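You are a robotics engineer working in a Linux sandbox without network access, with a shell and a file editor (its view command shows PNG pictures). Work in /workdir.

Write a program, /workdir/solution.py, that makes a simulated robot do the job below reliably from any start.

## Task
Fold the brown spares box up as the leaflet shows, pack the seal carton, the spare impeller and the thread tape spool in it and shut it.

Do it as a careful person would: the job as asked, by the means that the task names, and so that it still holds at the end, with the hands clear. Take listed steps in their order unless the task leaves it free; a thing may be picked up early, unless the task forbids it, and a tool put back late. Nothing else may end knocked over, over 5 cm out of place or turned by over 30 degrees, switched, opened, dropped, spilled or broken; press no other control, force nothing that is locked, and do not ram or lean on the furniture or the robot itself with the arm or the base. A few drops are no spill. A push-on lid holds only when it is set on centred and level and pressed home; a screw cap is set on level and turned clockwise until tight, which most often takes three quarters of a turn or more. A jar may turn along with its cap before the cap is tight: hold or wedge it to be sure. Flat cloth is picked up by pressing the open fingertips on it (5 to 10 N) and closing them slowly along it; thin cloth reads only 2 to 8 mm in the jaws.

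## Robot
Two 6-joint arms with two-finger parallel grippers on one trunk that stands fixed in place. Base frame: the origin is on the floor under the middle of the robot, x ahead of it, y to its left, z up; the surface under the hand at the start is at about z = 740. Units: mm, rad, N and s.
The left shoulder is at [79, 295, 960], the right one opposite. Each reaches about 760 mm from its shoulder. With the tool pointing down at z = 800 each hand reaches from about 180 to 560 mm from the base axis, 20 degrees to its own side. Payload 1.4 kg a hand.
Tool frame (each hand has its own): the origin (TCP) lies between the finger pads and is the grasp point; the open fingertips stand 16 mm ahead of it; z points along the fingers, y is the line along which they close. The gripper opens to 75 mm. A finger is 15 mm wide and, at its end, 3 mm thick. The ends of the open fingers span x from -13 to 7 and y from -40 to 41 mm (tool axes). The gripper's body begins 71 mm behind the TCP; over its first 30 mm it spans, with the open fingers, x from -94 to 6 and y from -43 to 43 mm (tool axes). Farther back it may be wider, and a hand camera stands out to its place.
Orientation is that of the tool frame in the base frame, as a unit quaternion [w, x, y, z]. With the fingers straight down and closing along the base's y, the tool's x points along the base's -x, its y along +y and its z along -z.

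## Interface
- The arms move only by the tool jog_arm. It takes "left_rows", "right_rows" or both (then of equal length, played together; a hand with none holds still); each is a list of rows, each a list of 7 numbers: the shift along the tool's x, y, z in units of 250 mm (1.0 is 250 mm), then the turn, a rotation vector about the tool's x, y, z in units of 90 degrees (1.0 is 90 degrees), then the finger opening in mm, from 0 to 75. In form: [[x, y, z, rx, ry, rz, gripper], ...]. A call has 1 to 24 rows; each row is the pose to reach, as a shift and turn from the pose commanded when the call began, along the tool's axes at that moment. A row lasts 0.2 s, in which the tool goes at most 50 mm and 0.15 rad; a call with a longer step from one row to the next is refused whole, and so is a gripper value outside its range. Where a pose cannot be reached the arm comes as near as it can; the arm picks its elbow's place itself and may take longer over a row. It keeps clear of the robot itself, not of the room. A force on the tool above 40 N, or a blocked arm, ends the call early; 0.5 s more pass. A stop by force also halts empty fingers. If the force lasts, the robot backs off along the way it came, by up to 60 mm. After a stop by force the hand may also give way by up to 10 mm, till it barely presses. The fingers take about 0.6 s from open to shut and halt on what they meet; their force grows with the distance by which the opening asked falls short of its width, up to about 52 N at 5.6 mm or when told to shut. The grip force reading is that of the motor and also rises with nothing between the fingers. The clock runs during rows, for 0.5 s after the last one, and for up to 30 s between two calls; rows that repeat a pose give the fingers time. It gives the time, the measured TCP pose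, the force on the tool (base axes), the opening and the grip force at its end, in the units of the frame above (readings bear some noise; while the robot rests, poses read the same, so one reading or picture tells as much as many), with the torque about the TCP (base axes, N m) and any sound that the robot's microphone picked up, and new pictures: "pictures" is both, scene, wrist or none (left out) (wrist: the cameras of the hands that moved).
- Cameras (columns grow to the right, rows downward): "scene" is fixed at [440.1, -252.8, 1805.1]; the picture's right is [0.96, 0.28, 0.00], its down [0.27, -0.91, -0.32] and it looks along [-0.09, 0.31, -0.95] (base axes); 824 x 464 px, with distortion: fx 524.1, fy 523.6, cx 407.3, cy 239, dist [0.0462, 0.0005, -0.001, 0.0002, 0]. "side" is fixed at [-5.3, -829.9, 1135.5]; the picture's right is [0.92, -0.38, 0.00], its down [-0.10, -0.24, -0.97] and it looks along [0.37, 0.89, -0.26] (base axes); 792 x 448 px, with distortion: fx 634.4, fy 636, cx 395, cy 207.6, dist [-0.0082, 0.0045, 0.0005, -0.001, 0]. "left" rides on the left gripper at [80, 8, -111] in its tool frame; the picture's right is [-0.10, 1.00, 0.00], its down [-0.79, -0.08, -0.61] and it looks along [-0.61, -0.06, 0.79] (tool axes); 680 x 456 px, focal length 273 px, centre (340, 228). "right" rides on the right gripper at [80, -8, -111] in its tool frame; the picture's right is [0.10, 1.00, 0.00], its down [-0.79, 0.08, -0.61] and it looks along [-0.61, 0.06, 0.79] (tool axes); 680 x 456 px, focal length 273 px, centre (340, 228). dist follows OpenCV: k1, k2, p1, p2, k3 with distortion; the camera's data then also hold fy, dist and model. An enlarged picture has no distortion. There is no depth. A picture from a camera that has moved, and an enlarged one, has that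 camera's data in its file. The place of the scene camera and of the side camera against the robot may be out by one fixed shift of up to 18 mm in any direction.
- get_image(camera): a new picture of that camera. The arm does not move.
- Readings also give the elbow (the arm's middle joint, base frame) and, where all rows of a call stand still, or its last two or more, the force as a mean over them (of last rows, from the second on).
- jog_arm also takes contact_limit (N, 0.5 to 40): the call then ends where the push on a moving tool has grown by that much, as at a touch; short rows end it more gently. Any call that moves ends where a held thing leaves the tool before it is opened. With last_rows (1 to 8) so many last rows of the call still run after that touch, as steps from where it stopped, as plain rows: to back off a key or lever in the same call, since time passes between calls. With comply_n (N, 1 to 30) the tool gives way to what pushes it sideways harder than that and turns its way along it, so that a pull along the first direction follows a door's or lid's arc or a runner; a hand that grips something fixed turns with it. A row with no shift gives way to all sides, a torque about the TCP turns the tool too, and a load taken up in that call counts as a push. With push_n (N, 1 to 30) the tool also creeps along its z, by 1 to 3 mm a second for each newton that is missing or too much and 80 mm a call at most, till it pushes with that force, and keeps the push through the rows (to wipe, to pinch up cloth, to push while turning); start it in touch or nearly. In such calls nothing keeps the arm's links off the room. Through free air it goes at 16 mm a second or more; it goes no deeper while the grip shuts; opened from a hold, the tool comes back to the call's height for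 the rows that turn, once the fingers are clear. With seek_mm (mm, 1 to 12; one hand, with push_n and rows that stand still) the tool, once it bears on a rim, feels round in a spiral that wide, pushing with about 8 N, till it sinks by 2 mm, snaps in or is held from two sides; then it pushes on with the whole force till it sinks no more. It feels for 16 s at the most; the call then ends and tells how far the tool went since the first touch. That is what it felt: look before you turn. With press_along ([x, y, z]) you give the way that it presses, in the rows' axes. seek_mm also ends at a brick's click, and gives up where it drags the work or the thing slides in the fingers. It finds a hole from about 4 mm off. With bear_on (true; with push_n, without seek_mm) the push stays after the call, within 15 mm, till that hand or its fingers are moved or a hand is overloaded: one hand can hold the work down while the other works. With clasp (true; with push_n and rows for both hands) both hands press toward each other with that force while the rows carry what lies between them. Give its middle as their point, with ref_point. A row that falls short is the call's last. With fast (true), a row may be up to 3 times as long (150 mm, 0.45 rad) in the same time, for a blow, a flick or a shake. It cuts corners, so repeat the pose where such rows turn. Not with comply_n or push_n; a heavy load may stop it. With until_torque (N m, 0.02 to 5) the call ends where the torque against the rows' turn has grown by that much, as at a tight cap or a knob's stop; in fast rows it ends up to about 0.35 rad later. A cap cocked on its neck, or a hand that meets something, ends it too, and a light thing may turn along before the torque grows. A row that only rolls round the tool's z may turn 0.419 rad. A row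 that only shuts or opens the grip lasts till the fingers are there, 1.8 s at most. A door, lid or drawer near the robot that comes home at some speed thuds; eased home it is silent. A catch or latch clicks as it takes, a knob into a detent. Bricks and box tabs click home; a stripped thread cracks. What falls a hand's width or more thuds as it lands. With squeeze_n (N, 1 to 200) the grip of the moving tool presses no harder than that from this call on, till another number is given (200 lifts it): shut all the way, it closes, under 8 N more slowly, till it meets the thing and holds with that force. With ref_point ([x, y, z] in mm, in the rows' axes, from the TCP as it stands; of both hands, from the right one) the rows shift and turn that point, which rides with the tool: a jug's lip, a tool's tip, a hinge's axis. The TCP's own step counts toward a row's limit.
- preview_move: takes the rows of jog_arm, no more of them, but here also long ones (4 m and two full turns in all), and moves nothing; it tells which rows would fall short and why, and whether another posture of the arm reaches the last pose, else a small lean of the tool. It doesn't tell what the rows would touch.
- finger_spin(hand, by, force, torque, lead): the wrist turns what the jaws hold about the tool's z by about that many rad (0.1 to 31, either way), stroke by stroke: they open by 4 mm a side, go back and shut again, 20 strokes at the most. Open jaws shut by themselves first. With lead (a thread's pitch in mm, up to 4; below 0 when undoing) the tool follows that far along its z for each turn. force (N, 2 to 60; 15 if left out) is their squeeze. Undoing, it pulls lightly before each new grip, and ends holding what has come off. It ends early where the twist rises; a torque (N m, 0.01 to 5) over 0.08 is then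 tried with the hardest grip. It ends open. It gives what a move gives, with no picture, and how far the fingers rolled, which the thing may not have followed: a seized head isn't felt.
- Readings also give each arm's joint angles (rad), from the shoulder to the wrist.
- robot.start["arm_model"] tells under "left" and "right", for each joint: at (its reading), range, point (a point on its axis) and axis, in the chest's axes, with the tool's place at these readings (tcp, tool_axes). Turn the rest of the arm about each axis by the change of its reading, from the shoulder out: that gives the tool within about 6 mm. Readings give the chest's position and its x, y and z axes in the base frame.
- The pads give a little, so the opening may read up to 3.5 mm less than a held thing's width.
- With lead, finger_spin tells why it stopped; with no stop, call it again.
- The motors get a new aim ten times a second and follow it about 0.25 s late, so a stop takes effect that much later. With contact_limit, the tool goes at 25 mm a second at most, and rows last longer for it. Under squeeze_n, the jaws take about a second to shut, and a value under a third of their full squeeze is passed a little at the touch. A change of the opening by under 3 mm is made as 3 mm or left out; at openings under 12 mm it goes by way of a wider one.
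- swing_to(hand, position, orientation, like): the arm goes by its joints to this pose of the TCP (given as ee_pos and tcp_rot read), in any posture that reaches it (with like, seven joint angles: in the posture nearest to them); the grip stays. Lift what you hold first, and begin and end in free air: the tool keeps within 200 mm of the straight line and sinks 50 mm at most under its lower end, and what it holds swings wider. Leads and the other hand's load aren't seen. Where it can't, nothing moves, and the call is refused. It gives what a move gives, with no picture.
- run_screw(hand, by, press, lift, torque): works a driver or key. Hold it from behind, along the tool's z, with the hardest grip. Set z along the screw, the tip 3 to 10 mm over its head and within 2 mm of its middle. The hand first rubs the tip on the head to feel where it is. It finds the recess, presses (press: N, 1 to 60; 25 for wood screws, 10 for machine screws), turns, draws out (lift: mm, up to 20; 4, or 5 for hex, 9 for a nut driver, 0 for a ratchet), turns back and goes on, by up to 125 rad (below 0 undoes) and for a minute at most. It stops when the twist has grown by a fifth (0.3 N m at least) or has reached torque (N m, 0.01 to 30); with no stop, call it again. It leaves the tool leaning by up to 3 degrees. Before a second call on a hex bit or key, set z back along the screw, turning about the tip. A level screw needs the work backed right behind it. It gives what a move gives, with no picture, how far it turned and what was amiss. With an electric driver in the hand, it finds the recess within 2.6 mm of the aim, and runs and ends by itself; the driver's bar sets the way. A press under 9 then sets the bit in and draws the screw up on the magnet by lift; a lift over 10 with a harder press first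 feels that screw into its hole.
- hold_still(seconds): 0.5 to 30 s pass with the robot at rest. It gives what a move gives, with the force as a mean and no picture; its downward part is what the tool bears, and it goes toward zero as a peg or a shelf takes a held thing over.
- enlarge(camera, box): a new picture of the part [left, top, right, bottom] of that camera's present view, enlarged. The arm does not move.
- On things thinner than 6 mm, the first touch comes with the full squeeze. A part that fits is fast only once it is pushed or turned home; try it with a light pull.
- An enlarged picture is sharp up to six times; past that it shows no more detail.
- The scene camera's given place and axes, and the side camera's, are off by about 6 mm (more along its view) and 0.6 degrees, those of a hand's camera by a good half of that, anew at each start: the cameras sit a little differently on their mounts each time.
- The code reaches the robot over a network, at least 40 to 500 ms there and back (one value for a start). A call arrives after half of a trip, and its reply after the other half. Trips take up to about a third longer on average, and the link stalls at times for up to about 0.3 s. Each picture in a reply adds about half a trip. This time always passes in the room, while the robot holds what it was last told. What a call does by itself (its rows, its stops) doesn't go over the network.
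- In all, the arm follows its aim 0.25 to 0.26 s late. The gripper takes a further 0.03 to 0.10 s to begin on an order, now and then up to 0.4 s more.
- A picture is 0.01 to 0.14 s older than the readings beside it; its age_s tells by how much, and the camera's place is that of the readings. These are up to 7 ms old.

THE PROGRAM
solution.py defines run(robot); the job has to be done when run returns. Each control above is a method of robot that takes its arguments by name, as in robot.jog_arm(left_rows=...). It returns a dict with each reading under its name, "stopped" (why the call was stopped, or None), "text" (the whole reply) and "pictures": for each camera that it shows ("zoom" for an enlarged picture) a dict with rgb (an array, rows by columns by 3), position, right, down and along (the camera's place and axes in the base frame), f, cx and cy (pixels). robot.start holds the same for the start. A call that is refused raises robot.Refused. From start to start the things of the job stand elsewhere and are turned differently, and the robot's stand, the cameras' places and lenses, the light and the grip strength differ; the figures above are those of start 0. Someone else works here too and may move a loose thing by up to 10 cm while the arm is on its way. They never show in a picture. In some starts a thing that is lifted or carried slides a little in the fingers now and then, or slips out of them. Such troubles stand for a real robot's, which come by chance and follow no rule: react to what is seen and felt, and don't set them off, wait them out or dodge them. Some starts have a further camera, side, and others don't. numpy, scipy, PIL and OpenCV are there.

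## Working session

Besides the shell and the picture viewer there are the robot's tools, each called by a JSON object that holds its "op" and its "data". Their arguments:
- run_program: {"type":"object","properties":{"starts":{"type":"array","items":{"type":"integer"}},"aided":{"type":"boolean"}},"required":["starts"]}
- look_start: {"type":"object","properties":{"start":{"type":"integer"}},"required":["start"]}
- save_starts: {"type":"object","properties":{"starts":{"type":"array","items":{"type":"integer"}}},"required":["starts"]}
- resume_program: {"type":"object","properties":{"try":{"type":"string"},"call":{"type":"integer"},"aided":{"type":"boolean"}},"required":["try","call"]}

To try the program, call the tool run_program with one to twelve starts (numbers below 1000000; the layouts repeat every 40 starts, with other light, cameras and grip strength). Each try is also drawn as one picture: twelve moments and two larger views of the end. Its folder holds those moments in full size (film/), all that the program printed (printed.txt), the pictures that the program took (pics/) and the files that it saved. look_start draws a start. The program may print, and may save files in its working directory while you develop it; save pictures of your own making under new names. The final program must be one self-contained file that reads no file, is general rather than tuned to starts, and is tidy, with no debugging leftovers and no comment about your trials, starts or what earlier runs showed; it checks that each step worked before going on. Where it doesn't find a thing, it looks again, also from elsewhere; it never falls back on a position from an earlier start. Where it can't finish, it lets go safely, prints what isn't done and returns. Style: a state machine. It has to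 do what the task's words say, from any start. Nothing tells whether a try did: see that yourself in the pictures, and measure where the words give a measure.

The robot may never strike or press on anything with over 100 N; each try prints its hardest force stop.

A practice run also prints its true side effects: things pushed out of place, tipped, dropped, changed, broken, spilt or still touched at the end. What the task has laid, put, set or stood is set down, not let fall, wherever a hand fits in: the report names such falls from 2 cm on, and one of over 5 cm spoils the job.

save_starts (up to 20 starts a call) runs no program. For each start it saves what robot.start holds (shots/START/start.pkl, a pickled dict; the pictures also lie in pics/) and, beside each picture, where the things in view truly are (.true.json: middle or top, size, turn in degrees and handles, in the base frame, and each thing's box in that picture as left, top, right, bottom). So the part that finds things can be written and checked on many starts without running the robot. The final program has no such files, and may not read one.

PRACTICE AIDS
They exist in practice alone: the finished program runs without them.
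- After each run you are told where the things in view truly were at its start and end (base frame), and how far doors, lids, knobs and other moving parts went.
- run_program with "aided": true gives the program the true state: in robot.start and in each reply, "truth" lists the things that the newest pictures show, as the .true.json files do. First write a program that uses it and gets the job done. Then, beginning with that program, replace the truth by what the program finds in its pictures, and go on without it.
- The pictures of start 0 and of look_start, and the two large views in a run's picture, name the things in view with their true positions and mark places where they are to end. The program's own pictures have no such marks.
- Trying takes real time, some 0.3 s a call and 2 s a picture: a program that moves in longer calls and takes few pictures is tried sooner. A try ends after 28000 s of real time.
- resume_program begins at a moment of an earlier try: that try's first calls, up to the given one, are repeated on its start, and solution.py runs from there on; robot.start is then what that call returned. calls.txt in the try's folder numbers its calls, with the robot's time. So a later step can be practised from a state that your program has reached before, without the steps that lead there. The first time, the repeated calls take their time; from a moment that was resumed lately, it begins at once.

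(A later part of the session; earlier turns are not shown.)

View /workdir/m.png

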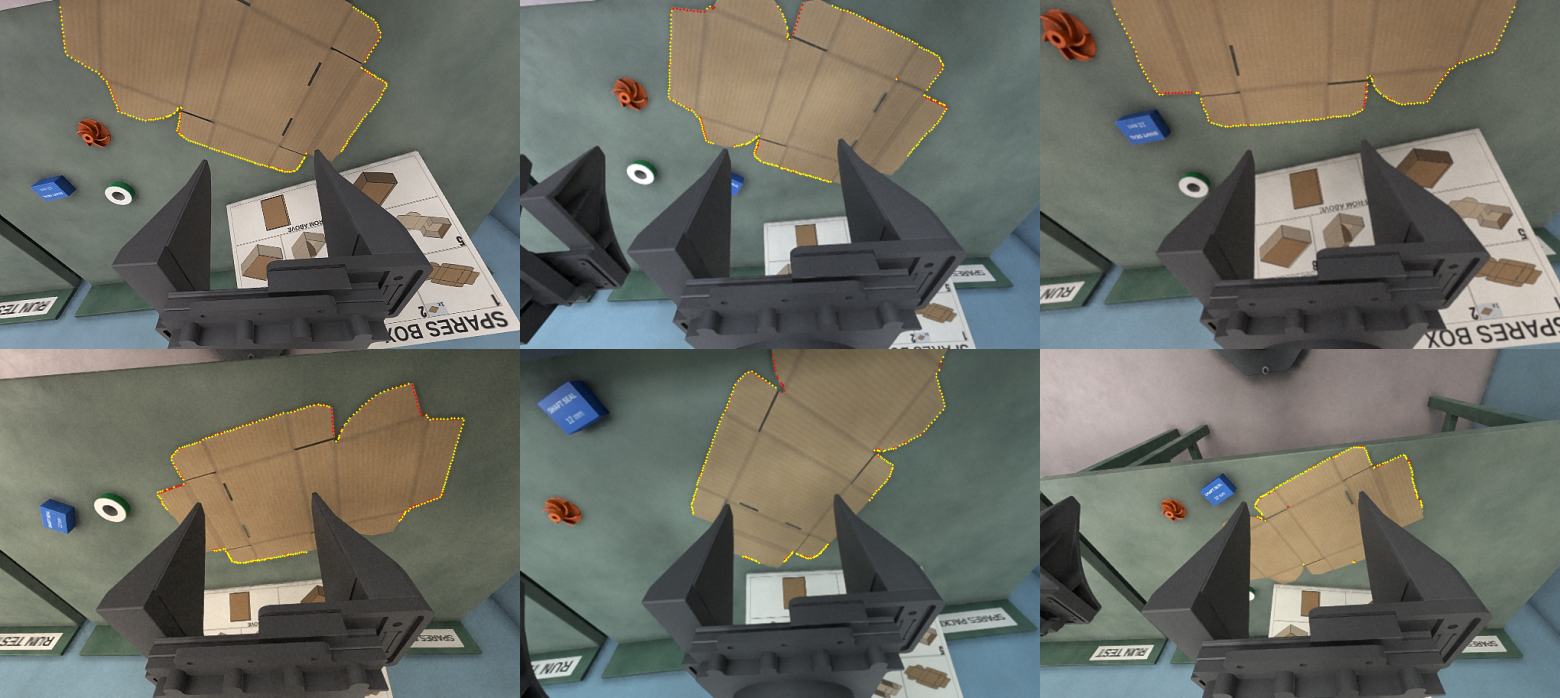

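```bash
cd /workdir && ls
```

```text
__pycache__
boxm.py
dry.py
fr.py
geo.py
gp.py
kin.py
lib0.py
lib1.py
lib2.py
m.png
mont.py
pics
reach.py
rect.py
runs
scan.py
scan2.py
shots
solution.py
start0
summ.py
tips.py
top.py
vis.py
```

```bash
cd /workdir && cat kin.py lib0.py lib1.py lib2.py
```

```text
import numpy as np
from scipy.spatial.transform import Rotation as Rot
def rv(v): return Rot.from_rotvec(v).as_matrix()
def logr(R): return Rot.from_matrix(R).as_rotvec()
def q2R(q): return Rot.from_quat([q[1],q[2],q[3],q[0]]).as_matrix()
def R2q(R):
    q=Rot.from_matrix(R).as_quat(); return [q[3],q[0],q[1],q[2]]
def axrot(a,t):
    x,y,z=a; c,s=np.cos(t),np.sin(t); C=1-c
    return np.array([[c+x*x*C,x*y*C-z*s,x*z*C+y*s],[y*x*C+z*s,c+y*y*C,y*z*C-x*s],[z*x*C-y*s,z*y*C+x*s,c+z*z*C]])
IDX=[0,1,3,4,5,6]
class Kin:
    def __init__(s,start,h):
        m=start['arm_model'][h]; c=np.array(start['chest position'])
        s.q0=np.array(m['at'])[IDX]; s.rng=np.array(m['range'])[IDX]
        s.P=np.array(m['point'])[IDX]+c; s.A=np.array(m['axis'])[IDX]; s.A/=np.linalg.norm(s.A,axis=1)[:,None]
        s.p0=np.array(m['tcp'])+c; s.R0=Rot.from_matrix(np.array(m['tool_axes']).T).as_matrix()
    def fk(s,q,full=False):
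        R=np.eye(3);t=np.zeros(3);P=[];A=[]
        for i in range(6):
            P.append(R@s.P[i]+t);A.append(R@s.A[i])
            Ri=axrot(s.A[i],q[i]-s.q0[i]); t=t+R@(s.P[i]-Ri@s.P[i]); R=R@Ri
        p=R@s.p0+t;R=R@s.R0
        if full: return p,R,np.array(P),np.array(A)
        return p,R
    def jac(s,q):
        p,R,P,A=s.fk(q,True)
        return np.vstack([np.cross(A,p-P).T,A.T])
    def ik(s,p,R,q=None,it=60):
        q=s.q0.copy() if q is None else np.array(q,float)
        W=np.array([1,1,1,200,200,200.])
        for _ in range(it):
            pp,RR,P,A=s.fk(q,True)
            e=np.r_[p-pp,logr(R@RR.T)]*W
            if np.linalg.norm(e)<0.05: break
            J=np.vstack([np.cross(A,pp-P).T,A.T])*W[:,None]
            d=np.linalg.solve(J.T@J+25*np.eye(6),J.T@e)
            d*=min(1,0.4/np.abs(d).max())
            q=np.clip(q+d,s.rng[:,0],s.rng[:,1])
        return q,np.linalg.norm(e)
import numpy as np, cv2, pickle
from kin import *
DOWN=np.array([[-1.,0,0],[0,1,0],[0,0,-1]])
Z=np.array([0,0,1.])
def Rz(t): return axrot(Z,t)
def unit(v): v=np.array(v,float); return v/np.linalg.norm(v)
def tool(z,x=None,y=None):
    z=unit(z)
    if x is not None: x=unit(np.array(x)-np.dot(x,z)*z); y=np.cross(z,x)
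    else: y=unit(np.array(y)-np.dot(y,z)*z); x=np.cross(y,z)
    return np.array([x,y,z]).T
class Bot:
    def __init__(s,robot):
        s.robot=robot; s.r=robot.start
        s.kin={h:Kin(robot.start,h) for h in('left','right')}
        s.cmd={h:s.pose(h) for h in s.kin}; s.grip={h:s.r[h+'_finger_gap'] for h in s.kin}
        s.grip={h:(0 if g<1 else min(75,g)) for h,g in s.grip.items()}
    def pose(s,h): return np.array(s.r[h+'_ee_pos']),q2R(s.r[h+'_tcp_rot'])
    def q(s,h): return np.array(s.r[h+'_joint angles'])[IDX]
    def F(s,h): return np.array(s.r.get(h+'_mean force',s.r[h+'_wrist_force']))
    def swing(s,h,p,R):
        s.r=s.robot.swing_to(hand=h,position=list(map(float,p)),orientation=list(map(float,R2q(R)))); s.cmd[h]=(np.array(p,float),R)
    def play(s,paths,**kw):
        n=max(len(v) for v in paths.values())
        paths={h:list(v)+[v[-1]]*(n-len(v)) for h,v in paths.items()}
        pics=kw.pop('pictures',None)
        for a in range(0,n,24):
            args=dict(kw)
            for h,v in paths.items():
                p0,R0=s.cmd[h]
                args[h+'_rows']=[[*map(float,R0.T@(p-p0)/250),*map(float,logr(R0.T@R)/(np.pi/2)),float(g)] for p,R,g in v[a:a+24]]
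            if pics and a+24>=n: args['pictures']=pics
            s.r=s.robot.jog_arm(**args)
            for h,v in paths.items():
                seg=v[a:a+24]
                if s.r['stopped']:
                    pm,_=s.pose(h); best=None; prev=s.cmd[h]
                    for p,R,g in seg:
                        d=p-prev[0]; t=np.clip(np.dot(pm-prev[0],d)/max(d@d,1e-9),0,1); pp=prev[0]+t*d
                        e=np.linalg.norm(pp-pm)
                        if best is None or e<best[0]: best=(e,pp,rv(t*logr(R@prev[1].T))@prev[1],g)
                        prev=(p,R)
                    s.cmd[h]=best[1:3]; s.grip[h]=best[3]
                else: s.cmd[h]=seg[-1][:2]; s.grip[h]=seg[-1][2]
            if s.r['stopped']: print('STOP',s.r['stopped']); break
        return s.r
    def line(s,h,wps,step=40,rstep=0.13):
        p0,R0=s.cmd[h]; g=s.grip[h]; out=[]
        for w in wps:
            p=p0 if w[0] is None else np.array(w[0],float); R=R0 if len(w)<2 or w[1] is None else w[1]; g=w[2] if len(w)>2 else g
            d=logr(R@R0.T); n=int(max(1,np.ceil(np.linalg.norm(p-p0)/step),np.ceil(np.linalg.norm(d)/rstep)))
            out+=[(p0+(p-p0)*i/n,rv(d*i/n)@R0,g) for i in range(1,n+1)]
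            p0,R0=p,R
        return out
    def move(s,h,*wps,step=40,**kw): return s.play({h:s.line(h,wps,step)},**kw)
    def zoom(s,cam,c,half,name=None):
        P=s.robot.start['pictures'][cam] if cam in s.robot.start['pictures'] else s.cams[cam]
        d=np.array(c)-P['position']; z=d@P['along']; u=P['cx']+P['f']*(d@P['right'])/z; v=P['cy']+P['f']*(d@P['down'])/z
        w=half*P['f']/z; H,W=P['rgb'].shape[:2]; hh=w*H/W
        u=np.clip(u,w,W-w); v=np.clip(v,hh,H-hh)
        r=s.robot.enlarge(camera=cam,box=[int(u-w),int(v-hh),int(u+w),int(v+hh)])
        if 'truth' in r: s.r['truth']=r['truth']
        if name: cv2.imwrite(name+'.png',r['pictures']['zoom']['rgb'][...,::-1])
        return r['pictures']['zoom']
np.set_printoptions(precision=1,suppress=True,linewidth=200)
SH={'left side':'L','right side':'R','front wall':'F','wall top':'T','inner wall':'I','back wall':'B','lid':'lid','lid flap':'flap','left front ear':'LF','right front ear':'RF','left back ear':'LB','right back ear':'RB','left lid wing':'LW','right lid wing':'RW'}
def things(r):
    t=r['truth']; t=t['things'] if isinstance(t,dict) else t
    return {x['name']:x for x in t}
class Exp(Bot):
    def __init__(s,robot):
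        super().__init__(robot); s.ang={}; s.n=0
        s.cams=dict(robot.start['pictures'])
        for c in ('scene','side'):
            if c not in s.cams: s.cams[c]=robot.get_image(camera=c)['pictures'][c]
        s.c=None; s.look()
    def upd(s,r):
        d=things(r); new={}
        if 'brown spares box' in d:
            x=d['brown spares box']; s.c=np.array(x['centre']); s.tilt=x['tilt']; s.cz=s.c[2]; s.c[2]=740; s.yaw=x['yaw']; s.B=Rz(np.radians(s.yaw))
        for n,x in d.items():
            if 'now' in x and n[17:] in SH: new[SH[n[17:]]]=round(x['now'],1)
        s.ang.update(new); s.th=d; return new
    def look(s,tag='',half=190,at=(0,0,20),cams=('side','scene')):
        new={}
        if s.c is None: s.upd(s.robot.get_image(camera='scene'))
        for cam in cams:
            s.zoom(cam,s.W(*at),half,f'e{s.n:02d}_{cam}'); new.update(s.upd(s.r))
        print(s.n,tag,'box',s.c[:2],s.yaw,'tilt',s.tilt,{k:v for k,v in new.items() if abs(v)>.4},*[f"| {h[0]} tip{s.tip(h)} F{s.B.T@s.F(h)}" for h in s.kin], *[l for l in s.r['text'].split('\n') if 'sound' in l or 'heard' in l or 'short' in l]); s.n+=1
    def W(s,u,v,w): return s.c+s.B@np.array([u,v,w],float)
    def tip(s,h):
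        p,R=s.pose(h); return s.B.T@(p+16*R[:,2]-s.c)
    def P(s,uvw,R,g=None):
        p=s.W(*uvw)-16*R[:,2]
        return (p,R) if g is None else (p,R,g)
    def T(s,z,x=None,y=None): return s.B@tool(z,x,y)
    def ok(s,h,p,R): 
        q,e=s.kin[h].ik(p,R,s.q(h)); 
        if e>1: print('IK FAIL',h,p,q,e)
        return e<1
def lean(deg,az):
    """tool z that points down and toward azimuth az (deg, box frame) by deg"""
    t=np.radians(deg);a=np.radians(az); return np.array([np.sin(t)*np.cos(a),np.sin(t)*np.sin(a),-np.cos(t)])
def preview(b,**paths):
    args={}
    for h,v in paths.items():
        p0,R0=b.cmd[h]
        args[h+'_rows']=[[*map(float,R0.T@(w[0]-p0)/250),*map(float,logr(R0.T@w[1])/(np.pi/2)),float(w[2]) if len(w)>2 else 0.] for w in v]
    return b.robot.preview_move(**args)['text']
from lib0 import *
KP=np.array([80,80,80,10,10,10.]); BAND=np.array([4.3,11.7,9.3,7.4,7,6.7])*1e-3; BIAS=np.array([0,1.3,1.4,-.4,0,0])*1e-3
class X(Exp):
    """des: wanted TCP pose, force at the tip; commands are compensated"""
    def o(s,h,g): return s.off[h]+[0,s.fin.get(h,0)*(g/2+1),0]
    def __init__(s,robot):
        s.fin={}; s.gg={}
        super().__init__(robot)
        s.des={h:(*s.pose(h),np.zeros(3)) for h in s.kin}; s.qd={h:s.q(h) for h in s.kin}; s.sg={h:np.zeros(6) for h in s.kin}; s.dz={h:0. for h in s.kin}; s.off={h:np.array([0,0,16.]) for h in s.kin}
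    def swing(s,h,p,R):
        super().swing(h,p,R); s.des[h]=(np.array(p),R,np.zeros(3)); s.qd[h]=s.kin[h].ik(p,R,s.q(h))[0]; s.sg[h]=np.clip((s.qd[h]-s.q(h))/BAND,-1,1)
    def rows(s,h,wps,step=20,rstep=.11,hold=0):
        """wps: dicts t (tip, box frame), R, F (box frame, force that the tip exerts), g"""
        p0,R0,F0=s.des[h]; g=s.grip[h]; o=s.o(h,s.gg.get(h,g)); t0=p0+R0@o; k=s.kin[h]; out=[]
        for w in wps:
            t=s.W(*w['t'])+[0,0,s.dz[h]] if 't' in w else t0; R=w.get('R',R0); F=s.B@np.array(w['F'],float) if 'F' in w else F0; g0=g; g=w.get('g',g); gg0=s.gg.get(h,g0); gg=w.get('gg',g if 'g' in w else gg0); s.gg[h]=gg
            d=logr(R@R0.T); n=int(max(w.get('n',1),np.ceil(np.linalg.norm(t-t0)/w.get('step',step)),np.ceil(np.linalg.norm(d)/rstep),np.ceil(np.linalg.norm(F-F0)/4)))
            for i in range(1,n+1):
                a=i/n; o=s.o(h,gg0+(gg-gg0)*a); Ri=rv(d*a)@R0; pi=t0+(t-t0)*a-Ri@o; Fi=F0+(F-F0)*a
                q,e=k.ik(pi,Ri,s.qd[h])
                if e>1: raise RuntimeError(f'IK {h} {w} {q} {e}')
                s.sg[h]=np.clip(s.sg[h]+(q-s.qd[h])/.003,-1,1); s.qd[h]=q
                J=k.jac(q); tau=J[:3].T@Fi/1000+J[3:].T@np.cross(Ri@o/1000,Fi)
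                out.append((*k.fk(q+tau/KP+s.sg[h]*BAND-BIAS),g0+(g-g0)*a if s.fin.get(h) else g))
            t0,R0,F0=t,R,F
        s.des[h]=(t0-R0@o,R0,F0)
        return out+[out[-1]]*hold
    def go(s,h,*wps,step=20,hold=0,**kw): 
        s.play({h:s.rows(h,wps,step,hold=hold)},**kw); s.warn()
    def go2(s,L,R,step=20,**kw):
        s.play({'left':s.rows('left',L,step),'right':s.rows('right',R,step)},**kw); s.warn()
    def warn(s):
        t=s.r['text'].split('chest axes')[1].split('\n',1)
        t=[l for l in (t[1].split('\n') if len(t)>1 else []) if 'stops so far' not in l]
        if t: print('  !!',' '.join(t)[:300])
        for l in s.r['text'].split('\n'):
            if 'sound' in l or 'heard' in l: print('  ..',l)
    def touch(s,h,u,v,w,F=0):
        """come down on a surface at height w; learn the height error; then press with F"""
        s.go(h,dict(t=[u,v,w+14]),dict(t=[u,v,w-10],step=4)); 
        t=s.tip(h); s.dz[h]=t[2]-w+.6
        s.go(h,dict(t=[t[0],t[1],w],F=[0,0,-F],n=2)); 
    def tip(s,h):
        p,R=s.pose(h); return s.B.T@(p+R@(s.o(h,s.r[h+'_finger_gap']) if hasattr(s,'off') else [0,0,16])-s.c)
    def sw(s,h,t,R): s.swing(h,s.W(*t)-R@s.off[h],R)
    def rep(s,tag,cam='side',hs=('left','right')):
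        n=s.upd(s.robot.get_image(camera=cam)); print(tag,{k:v for k,v in n.items() if abs(v)>.4},s.c[:2],s.yaw,*(['tilt',s.tilt] if s.tilt else []),*[f"|{h[0]} {s.tip(h)} F{s.B.T@s.F(h)}" for h in hs])
from lib1 import *
rad=np.radians
class Y(X):
    def M(s,h): return s.B.T@(s.r[h+'_moment']-np.cross(16*s.pose(h)[1][:,2]/1000,s.F(h)))
    def gap(s,h): return s.r[h+'_finger_gap']
    def pic(s,at=(0,0,30),half=130,cam='side'):
        s.zoom(cam,s.W(*at),half,f'e{s.n:02d}_{cam}'); s.n+=1
    def say(s,t,h=None,pic=None):
        n=s.upd(s.robot.get_image(camera='side')); n.update(s.upd(s.robot.get_image(camera='scene')))
        ch={k:v for k,v in n.items() if abs(v-s.__dict__.setdefault('said',{}).get(k,0))>.9}; s.said.update(ch)
        print(t,ch,s.c[:2],s.yaw,*(['tilt',s.tilt] if s.tilt else []),*([f"{s.tip(h)} F{s.B.T@s.F(h)} g{s.gap(h)}/{s.r[h+'_gripper_force']}"] if h else []))
        if pic: s.pic(*pic)
    def frame(s,P,out,cam,ph):
        """hinge point P, outward direction, direction of the camera side (along the hinge)"""
        P=np.array(P,float); out=np.array(out,float); cam=np.array(cam,float); ax=np.cross(out,Z)
        R0=tool(-Z*np.cos(rad(ph))-cam*np.sin(rad(ph)),x=cam)
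        return (lambda x,w: P+out*x+Z*w),(lambda t: s.B@rv(ax*rad(t))@R0),ax,-np.sign(R0[:,1]@out)
    def prelift(s,h,P,out,cam,ph,W=55,top=42,a=-5,D=16):
        at,RR,ax,fs=s.frame(P,out,cam,ph)
        for k in range(3):
            s.fin[h]=0; s.dz[h]=0; x=W+7-37.5
            s.go(h,dict(t=at(x,25),R=RR(a),g=75,n=4),squeeze_n=200); t=at(x,2); s.touch(h,*t,D); log=[]
            for i in range(24):
                m=-s.M(h)@ax; log.append(round(m,2))
                if m>-.3 and i: break
                a+=.5 if m<=-.3 else -2; s.go(h,dict(R=RR(a),t=t),hold=1)
            if m>.1: a-=.5; s.go(h,dict(R=RR(a),t=t),hold=1)
            print('level',a,*log[-4:],round(-s.M(h)@ax,2))
            for g in (W+14,W+10,W+6): s.go(h,dict(g=g,n=2))
            s.go(h,dict(g=W-8,gg=W+4,n=3),squeeze_n=8); s.fin[h]=fs; g=s.gap(h)
            s.go(h,dict(R=RR(a+20),gg=g,n=5)); s.say('A',h); ok=s.gap(h)>W-5.5
            s.grip[h]=s.gap(h); s.go(h,dict(g=75,F=[0,0,0],n=3),dict(t=at(W+8-75,10),R=RR(a+4)),squeeze_n=200)
            if ok: break
            a-=2
        else: return None
        s.go(h,dict(t=at(W+8-75,2),R=RR(a+.5),n=2),dict(F=[0,0,-11]),dict(g=W+10,n=3))
        s.go(h,dict(g=W-8,gg=W+9,n=3),squeeze_n=5); g=s.gap(h)
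        s.go(h,dict(R=RR(a+15),gg=g,n=3),dict(R=RR(a+top),gg=g-3,F=[0,0,-10])); s.say('B',h)
        s.grip[h]=s.gap(h); s.go(h,dict(g=75,F=[0,0,0],n=3),dict(t=at(-20,20),R=RR(a+15)),dict(t=at(-20,70),R=RR(a+5)),squeeze_n=200); s.say('free'); s.fin[h]=0
        return a
    def hold(s,h,u,v,cam,ph=36,F=11):
        R=s.frame([0,0,0],np.cross(cam,Z),cam,ph)[1](0); s.fin[h]=0; s.dz[h]=0
        s.go(h,dict(t=[u,v,90]+np.array(cam)*30,R=R,g=0),dict(t=[u,v,30])); s.touch(h,u,v,3,F)
    def unhold(s,h,cam):
        t=s.tip(h); s.go(h,dict(F=[0,0,0]),dict(t=[t[0],t[1],30]),dict(t=t+np.array(cam)*20+[0,0,90]))
```

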